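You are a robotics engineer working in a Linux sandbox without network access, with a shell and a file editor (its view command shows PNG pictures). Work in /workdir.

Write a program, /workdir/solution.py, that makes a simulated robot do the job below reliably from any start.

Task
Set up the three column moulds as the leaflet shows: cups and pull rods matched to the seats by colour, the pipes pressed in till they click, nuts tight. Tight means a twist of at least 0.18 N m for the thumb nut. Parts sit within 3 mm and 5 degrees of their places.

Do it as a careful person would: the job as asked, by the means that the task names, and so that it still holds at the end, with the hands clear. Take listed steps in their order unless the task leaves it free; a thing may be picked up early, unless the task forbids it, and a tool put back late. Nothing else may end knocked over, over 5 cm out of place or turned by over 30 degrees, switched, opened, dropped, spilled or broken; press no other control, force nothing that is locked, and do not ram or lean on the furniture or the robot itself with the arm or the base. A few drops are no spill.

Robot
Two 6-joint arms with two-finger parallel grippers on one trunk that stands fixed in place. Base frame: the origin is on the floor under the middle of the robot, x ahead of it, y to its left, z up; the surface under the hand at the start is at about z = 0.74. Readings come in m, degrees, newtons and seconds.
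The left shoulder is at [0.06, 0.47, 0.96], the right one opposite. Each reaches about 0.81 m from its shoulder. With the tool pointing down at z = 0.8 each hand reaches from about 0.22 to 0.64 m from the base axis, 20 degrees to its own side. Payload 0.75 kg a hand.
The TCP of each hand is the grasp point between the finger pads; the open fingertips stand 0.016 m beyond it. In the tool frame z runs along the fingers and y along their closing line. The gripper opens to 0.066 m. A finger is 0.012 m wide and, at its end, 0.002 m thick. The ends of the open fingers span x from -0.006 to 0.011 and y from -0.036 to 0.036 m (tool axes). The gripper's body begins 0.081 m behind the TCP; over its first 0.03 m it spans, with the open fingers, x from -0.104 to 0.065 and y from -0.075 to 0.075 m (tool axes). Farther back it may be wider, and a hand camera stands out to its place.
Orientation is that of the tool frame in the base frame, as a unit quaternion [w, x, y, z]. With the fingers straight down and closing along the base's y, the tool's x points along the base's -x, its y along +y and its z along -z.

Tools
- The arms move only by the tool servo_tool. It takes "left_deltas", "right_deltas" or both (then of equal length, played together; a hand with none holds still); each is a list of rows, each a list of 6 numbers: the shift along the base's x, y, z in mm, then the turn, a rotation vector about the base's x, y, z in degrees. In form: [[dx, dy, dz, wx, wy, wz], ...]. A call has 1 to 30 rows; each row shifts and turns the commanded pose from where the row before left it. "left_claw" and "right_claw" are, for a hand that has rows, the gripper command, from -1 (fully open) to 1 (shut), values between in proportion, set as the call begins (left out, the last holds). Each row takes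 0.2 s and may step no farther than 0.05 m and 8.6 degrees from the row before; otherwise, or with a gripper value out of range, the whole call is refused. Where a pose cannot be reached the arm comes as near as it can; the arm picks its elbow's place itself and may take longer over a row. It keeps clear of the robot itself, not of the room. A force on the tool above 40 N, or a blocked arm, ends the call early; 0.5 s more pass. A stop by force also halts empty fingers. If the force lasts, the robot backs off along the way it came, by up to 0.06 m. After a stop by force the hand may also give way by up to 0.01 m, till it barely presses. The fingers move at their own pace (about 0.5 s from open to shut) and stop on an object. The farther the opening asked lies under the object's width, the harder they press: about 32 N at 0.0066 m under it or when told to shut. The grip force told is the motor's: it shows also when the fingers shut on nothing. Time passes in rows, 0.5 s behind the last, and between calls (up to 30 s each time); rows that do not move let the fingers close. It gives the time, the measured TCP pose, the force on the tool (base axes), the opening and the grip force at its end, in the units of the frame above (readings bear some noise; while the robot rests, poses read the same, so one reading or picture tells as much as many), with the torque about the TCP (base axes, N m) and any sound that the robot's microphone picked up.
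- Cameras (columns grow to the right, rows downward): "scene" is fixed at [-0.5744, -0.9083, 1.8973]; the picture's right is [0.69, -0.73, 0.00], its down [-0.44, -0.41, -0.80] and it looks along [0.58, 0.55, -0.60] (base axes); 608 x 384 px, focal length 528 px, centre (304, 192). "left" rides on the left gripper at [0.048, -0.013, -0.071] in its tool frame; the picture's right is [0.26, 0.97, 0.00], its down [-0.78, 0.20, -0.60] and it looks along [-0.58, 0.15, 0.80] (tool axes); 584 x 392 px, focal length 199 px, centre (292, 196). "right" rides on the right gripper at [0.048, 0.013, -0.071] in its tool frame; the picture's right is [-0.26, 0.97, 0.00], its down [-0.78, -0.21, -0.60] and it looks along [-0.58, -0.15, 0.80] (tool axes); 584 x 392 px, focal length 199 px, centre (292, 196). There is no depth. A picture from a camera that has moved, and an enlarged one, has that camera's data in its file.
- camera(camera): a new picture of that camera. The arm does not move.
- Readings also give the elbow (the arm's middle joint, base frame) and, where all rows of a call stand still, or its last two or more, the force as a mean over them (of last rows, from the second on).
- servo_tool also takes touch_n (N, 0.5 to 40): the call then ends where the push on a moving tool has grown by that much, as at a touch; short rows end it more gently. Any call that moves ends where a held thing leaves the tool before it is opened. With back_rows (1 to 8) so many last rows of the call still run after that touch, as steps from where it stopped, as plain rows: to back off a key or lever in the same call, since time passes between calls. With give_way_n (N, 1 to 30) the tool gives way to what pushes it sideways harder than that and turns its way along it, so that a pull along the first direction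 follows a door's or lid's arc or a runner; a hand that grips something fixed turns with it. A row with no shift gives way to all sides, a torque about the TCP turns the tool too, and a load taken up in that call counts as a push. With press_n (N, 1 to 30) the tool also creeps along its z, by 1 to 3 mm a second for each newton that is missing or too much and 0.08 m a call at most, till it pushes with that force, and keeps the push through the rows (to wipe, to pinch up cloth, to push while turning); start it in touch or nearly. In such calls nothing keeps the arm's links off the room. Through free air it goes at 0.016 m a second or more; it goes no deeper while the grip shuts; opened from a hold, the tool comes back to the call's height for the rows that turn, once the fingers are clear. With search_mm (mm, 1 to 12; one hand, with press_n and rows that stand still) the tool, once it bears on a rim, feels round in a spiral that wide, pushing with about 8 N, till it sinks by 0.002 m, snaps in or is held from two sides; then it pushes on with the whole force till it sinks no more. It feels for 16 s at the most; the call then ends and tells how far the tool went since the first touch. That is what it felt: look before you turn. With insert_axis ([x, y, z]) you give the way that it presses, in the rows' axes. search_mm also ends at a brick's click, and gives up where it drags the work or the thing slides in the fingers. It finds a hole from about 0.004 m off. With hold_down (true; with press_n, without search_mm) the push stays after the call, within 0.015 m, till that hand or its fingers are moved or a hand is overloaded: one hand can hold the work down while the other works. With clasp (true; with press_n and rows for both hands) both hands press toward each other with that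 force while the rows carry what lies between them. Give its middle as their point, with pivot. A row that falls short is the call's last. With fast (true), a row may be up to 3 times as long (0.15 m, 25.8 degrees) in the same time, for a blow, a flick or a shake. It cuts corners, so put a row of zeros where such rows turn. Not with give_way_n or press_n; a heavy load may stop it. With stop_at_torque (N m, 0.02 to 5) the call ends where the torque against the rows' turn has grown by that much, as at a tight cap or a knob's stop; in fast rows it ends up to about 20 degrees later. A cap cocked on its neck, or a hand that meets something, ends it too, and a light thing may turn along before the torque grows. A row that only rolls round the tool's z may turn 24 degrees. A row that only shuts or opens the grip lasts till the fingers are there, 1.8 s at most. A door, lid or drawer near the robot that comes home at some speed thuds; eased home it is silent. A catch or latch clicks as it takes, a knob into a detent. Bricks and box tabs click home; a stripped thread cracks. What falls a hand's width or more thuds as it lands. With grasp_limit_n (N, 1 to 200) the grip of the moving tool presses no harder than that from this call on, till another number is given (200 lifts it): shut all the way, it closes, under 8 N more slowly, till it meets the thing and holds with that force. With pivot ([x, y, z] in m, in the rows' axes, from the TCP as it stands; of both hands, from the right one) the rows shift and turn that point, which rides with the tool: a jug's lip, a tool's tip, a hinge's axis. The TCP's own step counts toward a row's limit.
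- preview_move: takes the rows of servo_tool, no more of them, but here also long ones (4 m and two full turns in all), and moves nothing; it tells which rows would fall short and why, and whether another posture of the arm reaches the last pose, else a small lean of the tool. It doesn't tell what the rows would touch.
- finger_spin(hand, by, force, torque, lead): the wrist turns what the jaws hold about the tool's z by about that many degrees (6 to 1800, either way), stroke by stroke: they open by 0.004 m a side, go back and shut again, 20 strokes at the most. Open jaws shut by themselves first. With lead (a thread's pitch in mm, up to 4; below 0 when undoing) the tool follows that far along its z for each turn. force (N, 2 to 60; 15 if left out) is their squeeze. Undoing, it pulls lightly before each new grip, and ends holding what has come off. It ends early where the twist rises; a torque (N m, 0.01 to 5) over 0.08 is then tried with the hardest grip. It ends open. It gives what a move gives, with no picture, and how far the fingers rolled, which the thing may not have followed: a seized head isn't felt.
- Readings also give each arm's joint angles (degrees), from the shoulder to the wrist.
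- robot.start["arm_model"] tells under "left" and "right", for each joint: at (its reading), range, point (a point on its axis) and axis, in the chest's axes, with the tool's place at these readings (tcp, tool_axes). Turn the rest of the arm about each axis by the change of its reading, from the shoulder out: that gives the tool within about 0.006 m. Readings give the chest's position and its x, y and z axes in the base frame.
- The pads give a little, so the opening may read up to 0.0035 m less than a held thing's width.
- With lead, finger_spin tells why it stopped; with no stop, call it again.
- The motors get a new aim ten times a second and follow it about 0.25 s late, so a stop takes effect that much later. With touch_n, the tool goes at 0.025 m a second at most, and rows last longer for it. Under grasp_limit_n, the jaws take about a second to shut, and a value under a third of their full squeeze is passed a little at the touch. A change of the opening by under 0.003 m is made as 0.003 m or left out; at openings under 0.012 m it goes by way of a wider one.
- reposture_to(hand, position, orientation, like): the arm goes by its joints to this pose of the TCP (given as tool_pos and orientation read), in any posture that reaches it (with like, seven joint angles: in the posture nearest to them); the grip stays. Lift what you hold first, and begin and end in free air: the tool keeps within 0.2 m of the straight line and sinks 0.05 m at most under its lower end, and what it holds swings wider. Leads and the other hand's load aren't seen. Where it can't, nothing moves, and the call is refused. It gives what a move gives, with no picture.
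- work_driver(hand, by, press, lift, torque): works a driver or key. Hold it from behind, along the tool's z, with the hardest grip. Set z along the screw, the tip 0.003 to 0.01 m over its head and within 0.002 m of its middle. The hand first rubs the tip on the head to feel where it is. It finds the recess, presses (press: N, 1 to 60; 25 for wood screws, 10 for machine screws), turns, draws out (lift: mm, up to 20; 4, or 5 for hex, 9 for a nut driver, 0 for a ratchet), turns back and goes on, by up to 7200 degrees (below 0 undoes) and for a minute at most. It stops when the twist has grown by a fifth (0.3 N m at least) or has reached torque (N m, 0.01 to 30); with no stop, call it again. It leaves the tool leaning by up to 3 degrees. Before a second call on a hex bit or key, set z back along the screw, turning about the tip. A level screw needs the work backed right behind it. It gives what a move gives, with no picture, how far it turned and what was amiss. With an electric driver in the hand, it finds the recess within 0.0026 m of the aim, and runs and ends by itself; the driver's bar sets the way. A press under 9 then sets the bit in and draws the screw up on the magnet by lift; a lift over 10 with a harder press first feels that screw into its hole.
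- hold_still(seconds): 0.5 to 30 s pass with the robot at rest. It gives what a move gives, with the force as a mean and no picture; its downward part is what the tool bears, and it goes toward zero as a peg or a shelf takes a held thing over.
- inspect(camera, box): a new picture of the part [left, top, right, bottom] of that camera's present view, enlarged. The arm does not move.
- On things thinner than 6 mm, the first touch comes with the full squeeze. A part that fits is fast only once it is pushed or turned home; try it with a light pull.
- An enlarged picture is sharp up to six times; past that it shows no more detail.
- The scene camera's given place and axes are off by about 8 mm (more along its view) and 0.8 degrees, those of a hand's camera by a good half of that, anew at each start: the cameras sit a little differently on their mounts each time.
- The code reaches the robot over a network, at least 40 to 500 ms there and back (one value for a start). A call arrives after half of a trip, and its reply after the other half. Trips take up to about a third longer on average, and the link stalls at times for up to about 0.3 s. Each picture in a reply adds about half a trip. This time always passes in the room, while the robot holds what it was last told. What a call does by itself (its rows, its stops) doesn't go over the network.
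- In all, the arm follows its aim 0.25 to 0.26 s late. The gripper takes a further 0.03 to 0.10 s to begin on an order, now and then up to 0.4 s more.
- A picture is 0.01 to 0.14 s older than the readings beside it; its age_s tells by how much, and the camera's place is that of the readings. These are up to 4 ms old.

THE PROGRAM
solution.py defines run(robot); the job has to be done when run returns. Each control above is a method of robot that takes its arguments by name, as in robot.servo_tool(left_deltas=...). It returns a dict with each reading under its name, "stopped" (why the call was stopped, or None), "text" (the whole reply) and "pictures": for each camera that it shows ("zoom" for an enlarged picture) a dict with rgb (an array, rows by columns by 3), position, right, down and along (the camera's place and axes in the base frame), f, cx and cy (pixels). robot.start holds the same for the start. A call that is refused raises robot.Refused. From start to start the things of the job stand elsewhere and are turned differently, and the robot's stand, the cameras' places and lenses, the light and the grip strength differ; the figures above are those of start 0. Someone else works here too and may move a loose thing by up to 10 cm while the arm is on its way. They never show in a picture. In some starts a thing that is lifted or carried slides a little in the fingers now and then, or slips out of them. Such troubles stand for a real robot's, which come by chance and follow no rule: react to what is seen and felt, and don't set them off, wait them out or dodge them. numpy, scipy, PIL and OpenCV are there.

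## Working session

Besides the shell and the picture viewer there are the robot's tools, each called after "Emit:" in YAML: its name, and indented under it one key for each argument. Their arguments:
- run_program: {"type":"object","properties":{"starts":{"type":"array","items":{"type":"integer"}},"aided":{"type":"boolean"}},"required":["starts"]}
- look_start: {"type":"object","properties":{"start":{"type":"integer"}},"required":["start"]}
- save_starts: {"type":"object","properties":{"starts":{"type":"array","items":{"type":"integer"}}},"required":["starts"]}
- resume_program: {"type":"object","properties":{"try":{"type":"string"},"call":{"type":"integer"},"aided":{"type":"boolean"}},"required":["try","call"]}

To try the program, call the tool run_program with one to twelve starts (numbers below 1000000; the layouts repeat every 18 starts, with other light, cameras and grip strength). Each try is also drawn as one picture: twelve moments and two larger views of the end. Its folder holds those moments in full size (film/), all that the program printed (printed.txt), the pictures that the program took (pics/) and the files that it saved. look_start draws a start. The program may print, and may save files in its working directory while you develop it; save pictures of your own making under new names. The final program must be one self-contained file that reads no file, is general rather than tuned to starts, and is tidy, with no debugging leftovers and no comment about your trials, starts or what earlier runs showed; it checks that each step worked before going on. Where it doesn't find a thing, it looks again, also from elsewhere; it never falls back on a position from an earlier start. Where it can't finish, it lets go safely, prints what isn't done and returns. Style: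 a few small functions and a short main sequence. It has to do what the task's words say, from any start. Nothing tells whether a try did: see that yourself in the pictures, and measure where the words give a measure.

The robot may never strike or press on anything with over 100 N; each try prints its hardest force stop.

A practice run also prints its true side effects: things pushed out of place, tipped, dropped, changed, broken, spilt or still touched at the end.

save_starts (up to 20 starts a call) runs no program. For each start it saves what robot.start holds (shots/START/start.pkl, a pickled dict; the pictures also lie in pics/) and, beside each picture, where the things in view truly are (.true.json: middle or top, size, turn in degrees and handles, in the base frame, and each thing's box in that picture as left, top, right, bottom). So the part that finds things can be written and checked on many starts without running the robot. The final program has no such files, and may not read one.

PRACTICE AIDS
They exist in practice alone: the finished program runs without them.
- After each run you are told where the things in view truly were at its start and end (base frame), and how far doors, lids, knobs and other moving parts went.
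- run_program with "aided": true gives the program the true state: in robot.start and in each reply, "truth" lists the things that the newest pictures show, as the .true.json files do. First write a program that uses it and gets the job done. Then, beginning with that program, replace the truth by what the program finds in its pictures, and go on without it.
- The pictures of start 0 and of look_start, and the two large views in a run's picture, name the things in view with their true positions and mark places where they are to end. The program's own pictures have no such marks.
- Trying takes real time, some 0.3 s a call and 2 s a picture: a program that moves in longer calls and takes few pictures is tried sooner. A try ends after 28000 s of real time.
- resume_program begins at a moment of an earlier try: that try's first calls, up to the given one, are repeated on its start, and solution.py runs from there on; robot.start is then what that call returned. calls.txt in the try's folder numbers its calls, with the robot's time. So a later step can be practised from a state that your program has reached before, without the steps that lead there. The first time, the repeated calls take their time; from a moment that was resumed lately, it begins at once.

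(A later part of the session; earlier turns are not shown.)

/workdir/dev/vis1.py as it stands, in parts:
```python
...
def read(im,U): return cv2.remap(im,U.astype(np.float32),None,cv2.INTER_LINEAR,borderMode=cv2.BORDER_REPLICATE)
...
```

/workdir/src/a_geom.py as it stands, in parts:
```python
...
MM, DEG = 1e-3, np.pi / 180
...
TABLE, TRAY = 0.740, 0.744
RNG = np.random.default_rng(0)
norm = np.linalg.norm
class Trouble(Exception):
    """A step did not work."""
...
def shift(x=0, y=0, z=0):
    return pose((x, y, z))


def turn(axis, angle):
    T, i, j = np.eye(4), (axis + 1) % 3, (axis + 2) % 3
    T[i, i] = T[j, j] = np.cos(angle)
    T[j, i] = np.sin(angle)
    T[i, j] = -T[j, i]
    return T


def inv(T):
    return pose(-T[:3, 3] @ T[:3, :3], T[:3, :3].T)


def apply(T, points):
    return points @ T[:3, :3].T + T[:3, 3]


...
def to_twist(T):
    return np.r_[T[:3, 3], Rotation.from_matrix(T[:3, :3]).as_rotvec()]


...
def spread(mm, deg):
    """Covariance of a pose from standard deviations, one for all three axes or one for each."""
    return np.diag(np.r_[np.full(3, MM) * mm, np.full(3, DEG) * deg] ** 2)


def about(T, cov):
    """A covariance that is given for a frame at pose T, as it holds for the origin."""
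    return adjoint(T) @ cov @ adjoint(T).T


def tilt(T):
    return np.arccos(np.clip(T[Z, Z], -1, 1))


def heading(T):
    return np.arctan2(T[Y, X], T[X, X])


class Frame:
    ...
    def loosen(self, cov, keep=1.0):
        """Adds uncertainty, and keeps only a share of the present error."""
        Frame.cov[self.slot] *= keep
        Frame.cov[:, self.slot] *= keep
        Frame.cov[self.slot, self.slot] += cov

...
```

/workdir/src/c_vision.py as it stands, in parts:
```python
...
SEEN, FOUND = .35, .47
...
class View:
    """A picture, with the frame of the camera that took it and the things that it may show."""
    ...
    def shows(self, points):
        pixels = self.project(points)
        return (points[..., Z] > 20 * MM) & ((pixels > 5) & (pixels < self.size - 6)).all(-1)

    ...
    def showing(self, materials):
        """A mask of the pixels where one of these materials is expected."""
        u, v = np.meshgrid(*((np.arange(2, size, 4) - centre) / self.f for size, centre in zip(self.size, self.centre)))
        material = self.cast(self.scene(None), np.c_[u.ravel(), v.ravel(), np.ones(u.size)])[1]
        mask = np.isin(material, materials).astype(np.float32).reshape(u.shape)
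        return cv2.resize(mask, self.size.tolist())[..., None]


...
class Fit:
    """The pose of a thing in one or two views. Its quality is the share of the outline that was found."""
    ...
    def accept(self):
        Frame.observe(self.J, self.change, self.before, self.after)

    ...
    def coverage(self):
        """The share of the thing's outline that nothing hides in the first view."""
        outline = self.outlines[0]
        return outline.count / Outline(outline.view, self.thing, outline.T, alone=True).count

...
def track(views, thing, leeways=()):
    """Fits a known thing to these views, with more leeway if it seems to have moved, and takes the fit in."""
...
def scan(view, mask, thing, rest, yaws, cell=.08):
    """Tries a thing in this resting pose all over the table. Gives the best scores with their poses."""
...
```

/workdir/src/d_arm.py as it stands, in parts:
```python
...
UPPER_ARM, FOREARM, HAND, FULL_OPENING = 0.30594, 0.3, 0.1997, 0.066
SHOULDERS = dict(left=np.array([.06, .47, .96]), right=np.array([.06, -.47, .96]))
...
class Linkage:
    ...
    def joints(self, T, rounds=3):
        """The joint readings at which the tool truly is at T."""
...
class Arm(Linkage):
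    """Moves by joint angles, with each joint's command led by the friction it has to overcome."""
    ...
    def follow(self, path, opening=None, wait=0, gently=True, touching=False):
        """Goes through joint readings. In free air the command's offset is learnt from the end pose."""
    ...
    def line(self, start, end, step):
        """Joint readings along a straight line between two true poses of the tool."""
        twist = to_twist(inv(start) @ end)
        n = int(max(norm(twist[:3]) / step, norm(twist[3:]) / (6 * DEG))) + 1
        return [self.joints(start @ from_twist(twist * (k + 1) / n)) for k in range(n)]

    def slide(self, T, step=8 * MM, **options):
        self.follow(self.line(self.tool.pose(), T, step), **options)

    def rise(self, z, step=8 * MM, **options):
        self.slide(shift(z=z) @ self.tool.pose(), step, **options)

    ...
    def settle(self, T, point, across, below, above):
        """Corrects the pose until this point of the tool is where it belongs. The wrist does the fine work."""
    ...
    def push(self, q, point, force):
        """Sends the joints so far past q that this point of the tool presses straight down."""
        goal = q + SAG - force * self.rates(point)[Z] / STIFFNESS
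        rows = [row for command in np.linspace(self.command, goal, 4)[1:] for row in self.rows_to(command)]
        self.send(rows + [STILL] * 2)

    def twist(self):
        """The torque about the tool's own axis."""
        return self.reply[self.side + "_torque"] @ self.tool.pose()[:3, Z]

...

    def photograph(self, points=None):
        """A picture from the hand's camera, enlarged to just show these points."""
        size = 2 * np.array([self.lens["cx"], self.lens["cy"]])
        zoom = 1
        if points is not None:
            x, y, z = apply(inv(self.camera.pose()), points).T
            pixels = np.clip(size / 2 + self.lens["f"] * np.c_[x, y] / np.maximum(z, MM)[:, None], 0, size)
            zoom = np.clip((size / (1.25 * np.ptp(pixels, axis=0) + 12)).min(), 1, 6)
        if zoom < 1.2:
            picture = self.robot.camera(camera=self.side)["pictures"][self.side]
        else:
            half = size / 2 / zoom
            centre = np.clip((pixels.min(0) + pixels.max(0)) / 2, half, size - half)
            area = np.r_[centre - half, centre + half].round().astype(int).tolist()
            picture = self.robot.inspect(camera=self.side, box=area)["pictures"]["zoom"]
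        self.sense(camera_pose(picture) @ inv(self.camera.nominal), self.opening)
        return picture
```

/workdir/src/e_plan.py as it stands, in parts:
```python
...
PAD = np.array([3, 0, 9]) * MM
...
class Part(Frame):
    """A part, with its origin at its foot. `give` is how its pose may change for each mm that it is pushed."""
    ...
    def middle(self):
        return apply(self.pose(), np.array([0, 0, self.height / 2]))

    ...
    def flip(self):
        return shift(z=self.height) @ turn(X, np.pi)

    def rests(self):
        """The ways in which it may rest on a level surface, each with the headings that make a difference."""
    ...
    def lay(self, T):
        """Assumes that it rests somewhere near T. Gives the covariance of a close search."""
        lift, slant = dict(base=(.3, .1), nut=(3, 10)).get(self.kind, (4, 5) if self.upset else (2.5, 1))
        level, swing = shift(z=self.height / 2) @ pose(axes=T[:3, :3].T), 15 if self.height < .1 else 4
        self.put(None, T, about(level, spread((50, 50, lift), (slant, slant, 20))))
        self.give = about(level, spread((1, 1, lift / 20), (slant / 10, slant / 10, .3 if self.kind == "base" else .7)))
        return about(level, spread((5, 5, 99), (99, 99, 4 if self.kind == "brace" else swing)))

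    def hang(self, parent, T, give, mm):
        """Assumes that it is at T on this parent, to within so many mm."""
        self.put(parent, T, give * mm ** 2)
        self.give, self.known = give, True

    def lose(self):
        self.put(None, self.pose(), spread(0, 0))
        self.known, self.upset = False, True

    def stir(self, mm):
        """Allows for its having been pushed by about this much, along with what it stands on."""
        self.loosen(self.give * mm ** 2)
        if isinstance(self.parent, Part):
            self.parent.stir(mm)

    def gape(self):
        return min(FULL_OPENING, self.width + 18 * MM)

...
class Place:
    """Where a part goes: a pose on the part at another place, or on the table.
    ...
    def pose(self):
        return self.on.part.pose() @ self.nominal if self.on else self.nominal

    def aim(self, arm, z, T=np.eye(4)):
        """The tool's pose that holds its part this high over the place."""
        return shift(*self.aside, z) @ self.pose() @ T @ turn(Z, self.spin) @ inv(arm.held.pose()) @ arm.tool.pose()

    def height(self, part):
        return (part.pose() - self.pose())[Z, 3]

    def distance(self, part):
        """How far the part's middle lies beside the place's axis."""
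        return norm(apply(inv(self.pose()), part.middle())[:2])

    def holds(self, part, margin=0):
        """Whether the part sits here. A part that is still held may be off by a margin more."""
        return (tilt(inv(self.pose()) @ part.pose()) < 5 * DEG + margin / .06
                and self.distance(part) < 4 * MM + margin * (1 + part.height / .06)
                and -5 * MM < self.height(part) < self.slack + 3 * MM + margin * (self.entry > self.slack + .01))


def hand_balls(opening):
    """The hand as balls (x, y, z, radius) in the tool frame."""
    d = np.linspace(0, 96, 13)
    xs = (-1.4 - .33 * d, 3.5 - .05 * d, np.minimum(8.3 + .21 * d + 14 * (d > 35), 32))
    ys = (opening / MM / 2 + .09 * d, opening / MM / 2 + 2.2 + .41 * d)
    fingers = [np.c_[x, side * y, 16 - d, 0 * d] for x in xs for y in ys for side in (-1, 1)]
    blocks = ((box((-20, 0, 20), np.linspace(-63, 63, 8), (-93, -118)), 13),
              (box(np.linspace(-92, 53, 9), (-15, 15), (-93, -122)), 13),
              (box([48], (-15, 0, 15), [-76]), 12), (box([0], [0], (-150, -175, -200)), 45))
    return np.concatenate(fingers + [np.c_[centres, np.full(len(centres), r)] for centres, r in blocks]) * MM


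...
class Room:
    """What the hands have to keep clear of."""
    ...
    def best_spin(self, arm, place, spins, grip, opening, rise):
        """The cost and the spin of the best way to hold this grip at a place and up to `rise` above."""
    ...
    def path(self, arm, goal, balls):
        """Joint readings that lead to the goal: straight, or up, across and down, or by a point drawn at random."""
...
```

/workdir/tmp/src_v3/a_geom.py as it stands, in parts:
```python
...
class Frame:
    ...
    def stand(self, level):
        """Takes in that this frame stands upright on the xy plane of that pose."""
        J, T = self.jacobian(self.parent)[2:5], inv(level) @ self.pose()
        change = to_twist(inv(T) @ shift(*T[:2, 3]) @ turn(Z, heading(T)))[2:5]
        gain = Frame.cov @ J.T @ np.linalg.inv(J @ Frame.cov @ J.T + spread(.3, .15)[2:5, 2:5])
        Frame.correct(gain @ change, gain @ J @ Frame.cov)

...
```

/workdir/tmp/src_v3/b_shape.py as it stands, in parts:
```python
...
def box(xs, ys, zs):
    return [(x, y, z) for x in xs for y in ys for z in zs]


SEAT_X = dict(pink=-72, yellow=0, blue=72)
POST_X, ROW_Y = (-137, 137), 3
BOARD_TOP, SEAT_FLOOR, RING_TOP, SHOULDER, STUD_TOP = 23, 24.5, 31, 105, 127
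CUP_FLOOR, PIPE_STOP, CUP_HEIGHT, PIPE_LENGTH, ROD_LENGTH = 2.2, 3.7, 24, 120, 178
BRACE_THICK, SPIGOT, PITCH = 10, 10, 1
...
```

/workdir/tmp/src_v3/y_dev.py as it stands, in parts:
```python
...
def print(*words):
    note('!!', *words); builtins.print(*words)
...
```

```bash
cd /workdir; python3 - <<'EOF'
s=open('src/e_plan.py').read()
a=s.index('    def holds('); b=s.index('def hand_balls(')
s=s[:a]+'''    def holds(self, part, aside):
        return (tilt(inv(self.pose()) @ part.pose()) < 5 * DEG and self.distance(part) < aside
                and -5 * MM < self.height(part) < self.slack + 3 * MM)


'''+s[b:]
open('src/e_plan.py','w').write(s)
EOF
cat > src/f_job.py <<'EOF'
# ---------------------------------------------------------------- looking

def note(*words): pass  # dev
UNITS = np.r_[[MM] * 3, [DEG] * 3]  # dev


def guesses(view, part, anyhow):
    """For each way and level on which a part may rest: how far to trust it, the resting pose and likely poses."""
    base = view.things[0]
    levels = [TABLE if part is base else TRAY]
    if part.upset and part.kind not in ("base", "brace"):
        levels += [TABLE + BOARD_TOP * MM] + [brace.points()[:, Z].max() for brace in view.things[1:2] if brace.place]
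    mask = view.showing([BACKGROUND, WOOD] if part.upset else [BACKGROUND])
    for level in levels:
        for rest, yaws in part.rests()[:3 if anyhow else 1]:
            rest, likely = shift(z=level) @ rest, []
            for score, T in scan(view, mask, part, rest, yaws):
                supported = level == levels[0] or base.solids[0].distance(apply(inv(base.pose()), [[*T[:2, 3], TABLE]])) < .01
                distinct = all(abs(T - other)[:3, 3].max() > .015 or abs(T - other).max() > .5 for other in likely)
                if score > .14 and supported and distinct and len(likely) < 6:
                    likely.append(T)
            yield (1 if tilt(rest) < 1 else .85) * (1 if level == levels[0] else .9), rest, likely


def spot(view, part, anyhow, least):
    """Looks all over a view for a part whose place is not known, and takes it in if it is there."""
    others = [thing.middle() for thing in view.things if isinstance(thing, Part) and thing.known and not thing.parent]
    best, last = (least, None, None), part.pose()
    for trust, rest, likely in guesses(view, part, anyhow):
        for T in likely:
            for _ in range(3 if best[0] < .65 * trust or T is likely[0] else 0):
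                fit = Fit([view], part, part.lay(T))
                merit = fit.quality and trust * fit.merit() * fit.coverage()
                if merit < .25 or any(norm(apply(fit.pose(), [0, 0, part.height / 2]) - c) < .022 for c in others):
                    break
                best = max(best, (merit, T, fit), key=lambda option: option[0])
                way = fit.pose() @ inv(rest)
                T = shift(*apply(way, [0, 0, rest[Z, 3]])[:2]) @ turn(Z, heading(way)) @ rest
        if best[0] > .6 and not part.upset:
            break
    merit, T, fit = best
    part.lay(T if fit else last)
    if fit:
        fit.accept()
        part.known = True
        note("found", part.name, merit, part.middle() / MM, tilt(part.pose()) / DEG)


def stations(jitter):
    """Places to look at the table from: the side, the tool's pose and the corners of what it shows."""
    for x, z, depth, ys in ((.31, 1.14, .39, (-.12, -.32, .08, .26)), (.3, 1.02, .24, (-.04, -.22, -.4, .06, .22, .38)),
                            (.43, 1.02, .24, (-.1, -.25, -.42, .1, .25, .4))):
        for y in ys + RNG.uniform(-jitter, jitter, len(ys)):
            corners = box((x - .045 - jitter, x - .045 + depth), (y - .17, y + .17), [TRAY]) + [(x + depth - .1, y, .9)]
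            yield "left" if y > 0 else "right", shift(x, y, z) @ turn(Y, np.pi - 16 * DEG), np.array(corners)


class Bench:
    """The two arms and the parts, and the ways to see and to handle them."""

    def __init__(self, robot):
        self.arms = [Arm(robot, side) for side in SHOULDERS]
        self.base, self.brace = Part("base", "wood"), Part("brace", "wood")
        self.cups, self.rods = ({colour: Part(kind, colour) for colour in SEAT_X} for kind in ("cup", "rod"))
        self.pipes, self.collars, self.nuts = ([Part(kind, colour) for _ in range(n)] for kind, colour, n in
                                               (("pipe", "white", 3), ("collar", "black", 3), ("nut", "black", 2)))
        self.parts = [self.base, self.brace, *self.cups.values(), *self.collars, *self.pipes, *self.rods.values(), *self.nuts]
        self.sites, self.away = [], set(self.arms)
        for arm in self.arms:
            self.look([arm])

    def other(self, arm):
        return self.arms[arm is self.arms[0]]

    def look(self, arms, first=(), points=None, others=0):
        """Takes a picture from each of these hands. Fits the base, these parts and so many others near them."""
        things = self.parts + [arm.fingers for arm in self.arms]
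        views = [View(arm.photograph(points), arm.camera, things) for arm in arms]
        for arm, view in zip(arms, views):
            if not arm.held:
                track([view], arm.fingers)
        fits = {part: track(views, part, (3, 10)) for part in (self.base, *first) if part.known}
        centre = first[0].middle() if first else arms[0].tool.pose()[:3, 3]
        near = sorted((part for part in self.parts if part.known), key=lambda part: norm(part.middle() - centre))
        return views, fits | {part: track(views, part) for part in near[:others] if part not in fits}

    def watch(self, arm, part, rim):
        """Looks closely from both hands at a part and at what stands round the point `rim`. Gives the part's fit."""
        placed = [thing for thing in self.parts if thing.place and thing is not part]
        guides = sorted(placed, key=lambda thing: norm(thing.points() - rim, axis=1).min())[:3]
        for guide in guides:
            guide.loosen(guide.give)
        self.base.stir(.3)
        points = np.r_[part.points(), rim + box((-.04, .04), (-.04, .04), (-.03, 0))]
        fits = self.look([arm, self.other(arm)], [*guides, part], points)[1]
        fit = fits.pop(part)
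        if sum(each.count for each in fits.values()) > 100 and max(each.quality for each in fits.values()) < SEEN:
            self.base.lose()
        return fit

    def search(self, effort=0):
        """Looks from one station after another until every part is known, first where it or its like was seen."""
        tour, fresh = list(stations(.03 * (effort > 1))), not self.base.known and not self.base.upset
        for count in range(len(tour)):
            lost = [part for part in self.parts if not part.known]
            if not lost:
                return
            hints = [part.middle() for part in lost[:1] + self.parts if part.kind == lost[0].kind and part.middle()[Z] > TABLE]
            if hints and (count >= 4 or not fresh):
                tour.sort(key=lambda station: norm(station[2].mean(0) - hints[0]))
            side, T, corners = tour.pop(0)
            arm = self.arms[side == "right"]
            self.travel(arm, T, FULL_OPENING)
            (view,), missed = self.look([arm], points=corners, others=len(self.parts))[0], set()
            for part in lost:
                if not missed & {part.name, "base"}:
                    spot(view, part, count >= 4 or not fresh, FOUND - .02 * max(0, effort - 1))
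                    missed |= set() if part.known else {part.name}

    # ------------------------------------------------------------ moving

    def park(self, arm):
        """Puts a hand where it is out of the way and sees the base from the side."""
        side = np.sign(SHOULDERS[arm.side][Y])
        x, y = np.clip(self.base.middle()[:2], (.47, -.12), (.56, .12))
        T = shift(x - .21, y + .27 * side, 1.04) @ turn(Z, -50 * DEG * side) @ turn(Y, np.pi - 46 * DEG)
        arm.follow(self.way(arm, T), FULL_OPENING, gently=False)
        self.away.discard(arm)
        if self.base.known:
            self.look([arm], others=5)

    def way(self, arm, T):
        balls = hand_balls(FULL_OPENING)
        if arm.held:
            cloud = apply(inv(arm.tool.pose()), arm.held.points())
            balls = np.r_[balls, np.c_[cloud, np.zeros(len(cloud))]]
        return Room(self.parts + [self.other(arm).fingers], arm.held).path(arm, arm.joints(T), balls)

    def travel(self, arm, T, opening=None):
        """Moves a hand through free air, after parking the other one."""
        if self.other(arm) in self.away:
            self.park(self.other(arm))
        self.away.add(arm)
        arm.follow(self.way(arm, T), opening, gently=False)

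    # ------------------------------------------------------------ taking

    def approach(self, arm, part, aim):
        """Brings the open fingers round a part, to the tool pose `aim()`."""
        def above(z):
            return shift(z=part.points()[:, Z].max() - apply(aim(), PAD)[Z] + z) @ aim()

        self.travel(arm, above(.037), part.gape())
        for again in (True, False):
            part.loosen(part.give)
            fits = self.look([arm], [part], others=7)[1]
            gone = [thing for thing, fit in fits.items() if not thing.place and
                    (fit.merit() < .4 if thing is part else fit.count > 60 and fit.quality < .15)]
            for thing in gone:
                thing.lose()
            if gone:
                raise Trouble(f"the {gone[0].name} is not where it was")
            if again:
                arm.slide(above(.017))
        arm.settle(above(.017), PAD, 1.5 * MM, 6 * MM, 6 * MM)
        arm.slide(shift(z=2 * MM) @ aim())
        arm.settle(aim(), PAD, 1.2 * MM, 1.5 * MM, 2 * MM)

    def pick(self, arm, part, grip):
        self.approach(arm, part, lambda: part.pose() @ grip)
        part.home = part.pose()
        if tilt(part.home) < 4 * DEG and part.home[Z, 3] < TRAY + 5 * MM and part.kind in ("cup", "pipe", "collar"):
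            self.sites.append(part.home[:3, 3])
        arm.held, arm.heard = part, ""
        part.hang(arm.tool, inv(grip), about(grip @ pose(PAD), spread((1, .2, 1), (.8, 2, .8))), 1.5)
        arm.grip(0)
        if not arm.holding():
            raise Trouble(f"the fingers did not get the {part.name}")
        self.lift(arm)
        self.look([arm], [part])
        note("in hand", part.name, to_twist(grip @ inv(arm.tool.pose()) @ part.pose()) / UNITS, arm.reply[arm.side + "_gripper_force"])

    @staticmethod
    def lift(arm):
        """Lifts the held part off the table, or out of the place that it was going to."""
        part = arm.held
        out = part.goal.over + .01 - part.goal.height(part) if part.goal.distance(part) < .04 else 0
        arm.rise(max(.035, out), gently=False)

    def stops(self, part, lying):
        """Free poses on the table in which to set a part down, upright or lying."""
        taken = np.concatenate([thing.points() for thing in self.parts if thing.known and thing is not part])
        rest, _ = part.rests()[lying]
        sites = [np.r_[apply(part.home if part.parent else part.pose(), [0, 0, part.height / 2])[:2], TRAY]] * lying
        poses = []
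        for site in sites + sorted(self.sites, key=lambda site: abs(site[Y])):
            for T in [pose(site) @ turn(Z, yaw * DEG) @ rest for yaw in range(0, 360 if lying else 1, 30)]:
                free = min(solid.distance(apply(inv(T), taken)).min() for solid in part.solids) > 6 * MM
                if free and all(abs(T - other).max() > .04 for other in poses):
                    poses.append(T)
        return poses[:30 if lying else 4]

    def route(self, part, place, fussy):
        """The cheapest way of a part to its place: the cost, the arm, the end and the grip to take it by,
        and the pose in which to set it down on the way, if it has to be taken anew."""
        room, ends = Room(self.parts, part), [np.eye(4)] + [part.flip()] * int(part.kind == "pipe" and tilt(part.pose()) > 1)
        grips = [(arm, lean, grip) for arm in self.arms for lean, grip in part.grips()]

        def costs(T, opening=part.gape(), rise=.04):
            return np.array([room.best_spin(arm, T, part.spins(), grip, opening, rise)[0] for arm, _, grip in grips])

        first, stops, tables = np.array([costs(part.pose() @ end) for end in ends]), [None], []
        last = costs(place.pose(), part.width + 6 * MM, place.over + .02) + part.tried + [
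            fussy * (lean / (30 * DEG)) ** 2 + 20 * abs(apply(grip, PAD)[X]) for _, lean, grip in grips]
        onward = [last]
        for lying, bearable in ((False, 7), (True, 22)) if part is not self.brace else ():
            if (first[:, None] + onward).min() > bearable:
                stops += self.stops(part, lying)
                tables += [costs(T) for T in stops[len(tables) + 1:]]
                for _ in range(2):
                    onward = [last] + [table + 5 + (table + onward).min() for table in tables]
        totals = first[:, None] + onward
        end, stop, index = np.unravel_index(totals.argmin(), totals.shape)
        return totals.min(), part, index, ends[end], stops[stop]

    def fetch(self, place, fussy):
        """Takes the handiest part for a place in a grip in which it can be put in. Gives the arm."""
        for _ in range(5):
            parts = [part for part in place.parts if part.known and not part.place]
            routes = [self.route(part, place, fussy) for part in [part for part in parts if part.goal is place] or parts]
            if not routes:
                raise Trouble(f"no {place.parts[0].name} is in sight")
            cost, part, index, end, stop = min(routes, key=lambda route: route[0])
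            if cost == np.inf:
                raise Trouble(f"no arm can bring the {part.name} to its place")
            arm, (_, grip) = self.arms[index // len(part.grips())], part.grips()[index % len(part.grips())]
            note("fetch", part.name, cost, (arm.side, round(_ / DEG)), "" if stop is None else "relay %s %.0f" % (stop[:3, 3] / MM, tilt(stop) / DEG))
            if end[Z, 3]:
                part.hang(None, part.pose() @ end, part.give, 2)
            part.goal, spin = place, Room(self.parts, part).best_spin(arm, part.pose(), part.spins(), grip, part.gape(), .04)[1]
            self.pick(arm, part, turn(Z, spin) @ grip)
            if stop is None:
                part.tried[index] += 2
                return arm
            self.set_down(arm, [stop])
        raise Trouble(f"the {part.name} does not come to lie well")

    # ------------------------------------------------------------ putting

    def bring(self, arm, places):
        """Carries the held part over the first of these places at which it can be put well. Gives that place."""
        part, options = arm.held, []
        room, grip = Room(self.parts, part), inv(part.pose()) @ arm.tool.pose()
        for place in places:
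            cost, place.spin = room.best_spin(arm, place.pose(), part.spins(), grip, part.width + 6 * MM, place.over + .015)
            options.append((max(cost, 8), place))
        cost, place = min(options, key=lambda option: option[0])
        if cost == np.inf:
            raise Trouble(f"the {part.name} cannot be put down in this grip")
        place.aside = np.zeros(2)
        self.travel(arm, place.aim(arm, place.over + .025))
        part.stir(1)
        return place

    def sight(self, arm, place, z):
        """Measures where the held part is against the rim at this height over its place."""
        for _ in range(2):
            if not arm.holding():
                raise Trouble(f"the {arm.held.name} has left the fingers")
            fit = self.watch(arm, arm.held, place.pose()[:3, 3] + [0, 0, z])
            if not self.base.known:
                raise Trouble("the base is not where it was")
            if fit.quality > FOUND:
                return
            arm.held.stir(4)
        raise Trouble(f"the {arm.held.name} cannot be made out in the fingers")

    def hover(self, arm, place, z, T=np.eye(4)):
        """Holds the part a little over the height z, and measures it there."""
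        if place.height(arm.held) < z - 6 * MM:
            arm.rise(z - place.height(arm.held), 4 * MM, touching=True)
        arm.slide(place.aim(arm, z + 2 * MM, T))
        arm.held.stir(.4)
        self.sight(arm, place, z)

    @staticmethod
    def line_up(arm, place, z, T=np.eye(4)):
        """Brings the held part's foot over its place, to half a millimetre."""
        arm.settle(place.aim(arm, z, T), apply(inv(arm.tool.pose()), arm.held.pose()[:3, 3]), .5 * MM, 2 * MM, 4 * MM)
        note("lined up", arm.held.name, to_twist(inv(shift(z=z) @ place.pose() @ T) @ arm.held.pose()) / UNITS, place.aside / MM)

    @staticmethod
    def lower(arm, place, z):
        """Moves the held part's foot straight to this height over its place. Tells how high it stays."""
        way = place.pose()[:3, 3] + [*place.aside, z] - arm.held.pose()[:3, 3]
        arm.slide(pose(way) @ arm.tool.pose(), 4 * MM, touching=True)
        note("lowered", arm.held.name, z * 1000, (arm.held.pose() - place.pose())[:3, 3] / MM)
        return place.height(arm.held)

    def enter(self, arm, place):
        """Gets the held part past the rim and down to its place, as told by the arm's giving way and by sight.
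        If it keeps meeting the rim, it is tried nearer and farther, since depth is what a camera judges worst."""
        bottom = place.slack - 4 * MM
        depths = [z for z in (place.entry - 8 * MM, place.entry - 16 * MM) if z > bottom + 2 * MM]
        depths += [place.slack + 5 * MM] * int(place.entry > place.slack + .03) + [bottom]
        sight = (place.pose() - self.other(arm).camera.pose())[:2, 3]
        for offset in (0, 0, 0, 1.2, -1.2, 0, 2.4, -2.4):
            place.aside = offset * MM * sight / norm(sight)
            self.hover(arm, place, place.entry + 4.5 * MM)
            self.line_up(arm, place, place.entry + 4.5 * MM)
            if all(self.lower(arm, place, z) < min(place.entry - 2 * MM, max(z, place.slack) + 8 * MM) for z in depths):
                arm.held.stir(1)
                self.sight(arm, place, place.entry)
                note("down", arm.held.name, to_twist(inv(place.pose()) @ arm.held.pose()) / UNITS)
                if place.holds(arm.held, 10 * MM):
                    return
        raise Trouble(f"the {arm.held.name} does not go in")

    def release(self, arm, place):
        """Lets go, lifts the hand clear and checks the part."""
        part, arm.held = arm.held, None
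        part.clicked = "snap" in arm.heard
        part.lose()
        arm.grip(part.gape())
        arm.rise(part.points()[:, Z].max() - apply(arm.tool.pose(), PAD)[Z] + .03)
        self.confirm(arm, part, place)
        if not (part.place if place.on else part.known):
            raise Trouble(f"the {part.name} does not stand at its place")

    def confirm(self, arm, part, place):
        """Looks whether a part that has left the hand is at this place, askew on it, or gone."""
        last, parent, yaw = part.pose(), place.on and place.on.part, heading(inv(place.pose()) @ part.pose())
        part.hang(parent, place.nominal @ shift(z=place.slack) @ turn(Z, yaw), spread(1, 1), 1.5)
        quality = self.watch(arm, part, place.pose()[:3, 3] + [0, 0, place.entry]).quality
        note("released", part.name, quality, to_twist(inv(place.pose()) @ part.pose()) / UNITS)
        if parent and quality > .4 and place.holds(part, 4 * MM):
            x, y, z = apply(inv(place.pose()), part.middle())
            yaw = heading(inv(place.pose()) @ part.pose())
            T = shift(*np.clip((x, y), -place.play, place.play), np.clip(z - part.height / 2, 0, place.slack * 1.2))
            T = T @ turn(Z, round(yaw / np.pi) * np.pi if part is self.brace else yaw)
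            part.hang(parent, place.nominal @ T, spread((place.play / MM / 10,) * 2 + (.05,), .03), 4)
            part.place, place.part = place, part
        elif quality > FOUND and place.height(part) > -5 * MM:
            part.hang(None, part.pose(), spread(1, .7), 1)
        else:
            part.hang(None, last, part.give, 0)
            part.lose()
        part.upset = not part.known

    def set_down(self, arm, poses):
        place = self.bring(arm, [Place(None, T) for T in poses])
        self.watch(arm, arm.held, place.pose()[:3, 3])
        arm.slide(place.aim(arm, 6 * MM))
        self.lower(arm, place, -3 * MM)
        self.release(arm, place)

    def empty(self, arm):
        """Frees a hand after trouble. What it holds stays at its place if it is there, else it is put back."""
        part = arm.held
        if not part:
            arm.grip(FULL_OPENING)
            arm.rise(.05 * (arm.tool.pose()[Z, 3] < TABLE + .22))
        elif not arm.holding():
            arm.held = None
            part.lose()
            self.empty(arm)
            if part.goal.distance(part) < .04:
                self.confirm(arm, part, part.goal)
        elif part.goal.holds(part, 4 * MM):
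            self.release(arm, part.goal)
        else:
            self.lift(arm)
            homes = [part.home] * int(part.home[Z, 3] < TABLE + .04 or part is self.brace)
            self.set_down(arm, homes + (self.stops(part, False) + self.stops(part, True) if part is not self.brace else []))


EOF
cat > src/g_job.py <<'EOF'
# ---------------------------------------------------------------- the job

def take_to(bench, place, fussy=1):
    """Fetches a part for a place and holds it over there. `fussy` is how much a leaning hand is disliked."""
    arm = bench.fetch(place, fussy)
    bench.bring(arm, [place])
    bench.sight(arm, place, place.over)
    return arm


def put_in(bench, place):
    if not place.part:
        arm = take_to(bench, place)
        if place.over > place.entry:
            bench.hover(arm, place, place.over + 5 * MM)
            bench.line_up(arm, place, place.over + 5 * MM)
        bench.enter(arm, place)
        bench.release(arm, place)


def press(arm, point):
    """Presses straight down with this point of the tool, harder and harder, till something snaps."""
    start = apply(arm.tool.pose(), point)
    q = arm.q
    for force in (6, 10, 14, 17, 20, 23, 26, 30):
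        way = apply(arm.tool.pose(), point) - start
        if "snap" in arm.heard or way[Z] < -6 * MM:
            break
        q = q + arm.joints(shift(*-.7 * way[:2]) @ arm.tool.pose()) - arm.q
        arm.push(q, point, force)
        note("pressed", force, (apply(arm.tool.pose(), point) - start) / MM, arm.heard)
    arm.push(arm.q, point, 0)


def press_rim(bench, pipe):
    """Presses a pipe home with the shut fingertips set across its rim."""
    room, tip = Room(bench.parts, pipe), np.array([3.5, 0, 16]) * MM
    options = [(*room.best_spin(arm, pipe.pose(), pipe.spins(), touch, 0, .04), lean, arm, touch)
               for lean in np.arange(0, 50, 10) * DEG for arm in bench.arms
               for touch in [shift(20.7 * MM, 0, pipe.height) @ turn(Y, np.pi - lean) @ pose(-tip)]]
    _, spin, _, arm, touch = min(options, key=lambda option: option[0] + 8 * option[2] ** 2)
    if spin is not None:
        bench.travel(arm, pipe.pose() @ turn(Z, spin) @ shift(z=.03) @ touch, 0)
        bench.watch(arm, pipe, apply(pipe.pose(), [0, 0, pipe.height]))
        arm.settle(pipe.pose() @ turn(Z, spin) @ shift(z=6 * MM) @ touch, tip, .7 * MM, 2 * MM, 3 * MM)
        arm.heard = ""
        arm.slide(pipe.pose() @ turn(Z, spin) @ shift(z=-4 * MM) @ touch, 3 * MM, touching=True)
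        press(arm, tip)
        pipe.clicked = "snap" in arm.heard
        arm.rise(.04)


def put_pipe(bench, place):
    if not place.part:
        arm = take_to(bench, place, fussy=2)
        bench.enter(arm, place)
        press(arm, apply(inv(arm.tool.pose()) @ arm.held.pose(), [0, 0, arm.held.grip_heights[0]]))
        place.on.part.stir(1)
        bench.release(arm, place)
    for _ in range(3):
        if not place.part.clicked:
            press_rim(bench, place.part)


def fit_to_pipes(pipes, place):
    """The brace's shift and turn from its place that suit the tops of the pipes as they stand."""
    tops = [apply(inv(place.pose()) @ pipe.pose(), [0, 0, pipe.height]) for pipe in pipes]
    x, y, _ = np.array(sorted(tops, key=lambda top: top[X])).T
    seats = np.array(list(SEAT_X.values())) * MM
    note("tops", np.c_[x - seats, y].ravel() / MM)
    return shift(((x - seats).min() + (x - seats).max()) / 2, y.mean()) @ turn(Z, (y[2] - y[0]) / np.ptp(seats))


def put_brace(bench, place):
    """The near edges of the holes go down past the pipes' rims first and draw the pipes into line."""
    if place.part:
        return
    arm, near = take_to(bench, place), -np.sign(place.pose()[X, Y])
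    fit = fit_to_pipes(bench.pipes, place)

    def rolled(aside, up, deg):
        return place.over + up * MM, fit @ shift(0, near * aside * MM) @ turn(X, -near * deg * DEG)

    for _ in range(7):
        bench.hover(arm, place, *rolled(2.5, 8, 8))
        fit = fit_to_pipes(bench.pipes, place)
        bench.line_up(arm, place, *rolled(2.5, 8, 8))
        for way in ((2.5, -2, 8), (-1, -5, 8), (0, -9, 0), (0, -12, 0)):
            arm.slide(place.aim(arm, *rolled(*way)), 2 * MM, touching=True)
            note("rolling", way, place.height(arm.held) / MM - place.over / MM)
        for pipe in bench.pipes:
            pipe.parent.loosen(pipe.parent.give * 25)
        if place.height(arm.held) < place.over - 5 * MM:
            bench.enter(arm, place)
            return bench.release(arm, place)
    raise Trouble("the brace does not go over the pipes")


def plan_strokes(bench, nut, place):
    """The arm, the grip, the last spin and the length of the best strokes for turning a nut."""
    room, spins, options = Room(bench.parts, nut), np.arange(24) * 15 * DEG, []
    for arm in bench.arms:
        for lean, grip in nut.grips():
            if 0 <= lean < 50 * DEG:
                costs = np.array([room.best_spin(arm, place.pose(), [spin], grip, nut.gape(), .02)[0] for spin in spins])
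                options += [(np.roll(costs, -i)[:n + 1].max() + 4 * (lean / (30 * DEG)) ** 2 - 1.3 * np.log2(n),
                             arm, grip, spins[i], spins[n]) for i in range(24) for n in (3, 6, 9, 12)]
    cost, *plan = min(options, key=lambda option: option[0])
    note("strokes", cost, plan[0].side, tilt(plan[1] @ turn(Y, np.pi)) / DEG, plan[3] / DEG)
    if cost == np.inf:
        raise Trouble("no arm can turn the nut")
    return plan


def tighten(bench, nut, place):
    """Runs a nut down stroke by stroke, and feels for its seat in small steps over the last part of the way."""
    arm, grip, last, length = plan_strokes(bench, nut, place)
    twists, steps, unseen = [], round(length / (7.5 * DEG)), 0

    def at(spin, sink=0):
        return place.pose() @ shift(z=place.height(nut) - sink) @ turn(Z, spin) @ grip

    def start():
        most = last + length + 6 * DEG
        return most - (most - heading(inv(place.pose()) @ nut.pose())) % (45 * DEG)

    def measure():
        nut.loosen(spread((.2, .2, .5), (.2, .2, 6)))
        bench.base.stir(.7)
        bench.watch(arm, nut, nut.middle())
        note("nut at", to_twist(inv(place.pose()) @ nut.pose()) / UNITS)

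    bench.approach(arm, nut, lambda: at(start()))
    for stroke in range(round(16 * 2 * np.pi / length)):
        arm.settle(at(start()), PAD, 1.5 * MM, 2 * MM, 3 * MM)
        spins = np.linspace(start(), last, steps + 1)[1:]
        sinks = (start() - spins) / (2 * np.pi) * PITCH * MM
        free = int((place.height(nut) - sinks > NEAR_SEAT).sum())
        for k, some in enumerate(filter(len, [spins[:free], *spins[free:, None]])):
            arm.follow([arm.joints(at(spin, MM)) for spin in some], 0, wait=3 * (k == 0), gently=False, touching=True)
            twists.append(arm.twist())
            note("turned", stroke, k, place.height(nut) / MM, twists[-1], arm.opening / MM, to_twist(inv(at(some[-1])) @ arm.tool.pose()) / UNITS)
            if len(some) == 1 and np.median(twists + [-.1, 0]) - twists[-1] > TIGHT:
                nut.fix = nut.fix @ turn(Z, some[-1] - start())
                arm.push(arm.q, PAD, 0)
                arm.grip(nut.gape())
                arm.rise(.04)
                measure()
                note("tight at", place.height(nut) / MM)
                if place.height(nut) > 1.5 * MM:
                    raise Trouble("a nut sticks above its seat")
                return
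        nut.fix = nut.fix @ turn(Z, last - start()) @ shift(z=-sinks[-1] * (place.height(nut) > 0))
        arm.follow([arm.joints(at(spin)) for spin in np.linspace(last, start(), steps + 1)[1:]], nut.gape(), wait=3)
        unseen += length
        if unseen > 260 * DEG:
            unseen = 0
            measure()
    raise Trouble("a nut does not tighten")


NEAR_SEAT, TIGHT = 1.15 * MM, .32


def put_nut(bench, place):
    put_in(bench, place)
    tighten(bench, place.part, place)


def leaflet(bench):
    """The leaflet's steps in their order, each with the place that it fills."""
    def seat(x, z):
        return shift(x * MM, ROW_Y * MM, z * MM)

    def far_first(parts):
        """The seats' colours, from the farthest from these parts to the nearest."""
        y = np.mean([part.middle()[Y] for part in parts])
        return sorted(SEAT_X, key=lambda colour: -abs(cups[colour].pose()[Y, 3] - y))

    base = Place(None, np.eye(4))
    base.part, pipe_top = bench.base, SEAT_FLOOR + PIPE_STOP + PIPE_LENGTH
    cups = {colour: Place(base, seat(x, SEAT_FLOOR), [bench.cups[colour]], RING_TOP - SEAT_FLOOR) for colour, x in SEAT_X.items()}
    pipes = {colour: Place(cups[colour], shift(z=PIPE_STOP * MM), bench.pipes, CUP_HEIGHT - PIPE_STOP, slack=1.5, play=1)
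             for colour in far_first(bench.pipes)}
    brace = Place(base, seat(0, SHOULDER), [bench.brace], STUD_TOP - SHOULDER, over=pipe_top - SHOULDER, play=.3)
    nuts = [Place(base, seat(x, SHOULDER + BRACE_THICK), bench.nuts, STUD_TOP - SHOULDER - BRACE_THICK, slack=6, play=.3)
            for x in POST_X]
    rods = [Place(pipes[colour], np.eye(4), [bench.rods[colour]], PIPE_LENGTH) for colour in far_first(bench.rods.values())]
    collars = [Place(pipes[colour], shift(z=(PIPE_LENGTH - SPIGOT) * MM), bench.collars, SPIGOT,
                     over=ROD_LENGTH - PIPE_LENGTH + SPIGOT) for colour in far_first(bench.collars)]
    stages = ((put_in, cups.values()), (put_pipe, pipes.values()), (put_brace, [brace]), (put_nut, nuts),
              (put_in, rods), (put_in, collars))
    return [(step, place) for step, places in stages for place in places]


def find_parts(bench, _):
    bench.search()
    if not bench.base.known:
        raise Trouble("the base is not in sight")


def insist(bench, step, place):
    """Does a step and tells whether it worked. After trouble it frees the hands, looks for what is lost and goes again."""
    for effort in range(9):
        try:
            if effort:
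                for arm in list(bench.away):
                    bench.empty(arm)
                bench.search(effort)
            step(bench, place)
            return True
        except (Trouble, bench.arms[0].robot.Refused, np.linalg.LinAlgError) as trouble:
            print("Trouble:", trouble)
    return False


def withdraw(bench, _):
    for arm in list(bench.away):
        bench.park(arm)


def report(bench, finished):
    missing = [part.name for part in bench.parts[1:] if not part.place]
    unheard = sum(not pipe.clicked for pipe in bench.pipes if pipe.place)
    if missing:
        print("Not in place:", ", ".join(missing))
    if unheard:
        print("Pipes that were not heard to click:", unheard)
    print("The three moulds are set up." if finished and not unheard else "The job is not finished.")


def run(robot):
    bench = Bench(robot)
    finished = insist(bench, find_parts, None) and all(insist(bench, step, place) for step, place in leaflet(bench))
    insist(bench, withdraw, None)
    report(bench, finished)
EOF
python3 - <<'EOF'
s=open('/workdir/src/d_arm.py').read()
s=s.replace('''    def photograph(''','''    def holding(self):
        """Whether the opening is that of the part that the fingers should hold."""
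        return abs(self.opening - self.held.width + MM) < 4 * MM

    def photograph(''')
open('/workdir/src/d_arm.py','w').write(s)
EOF
```

```text
(no output)
```

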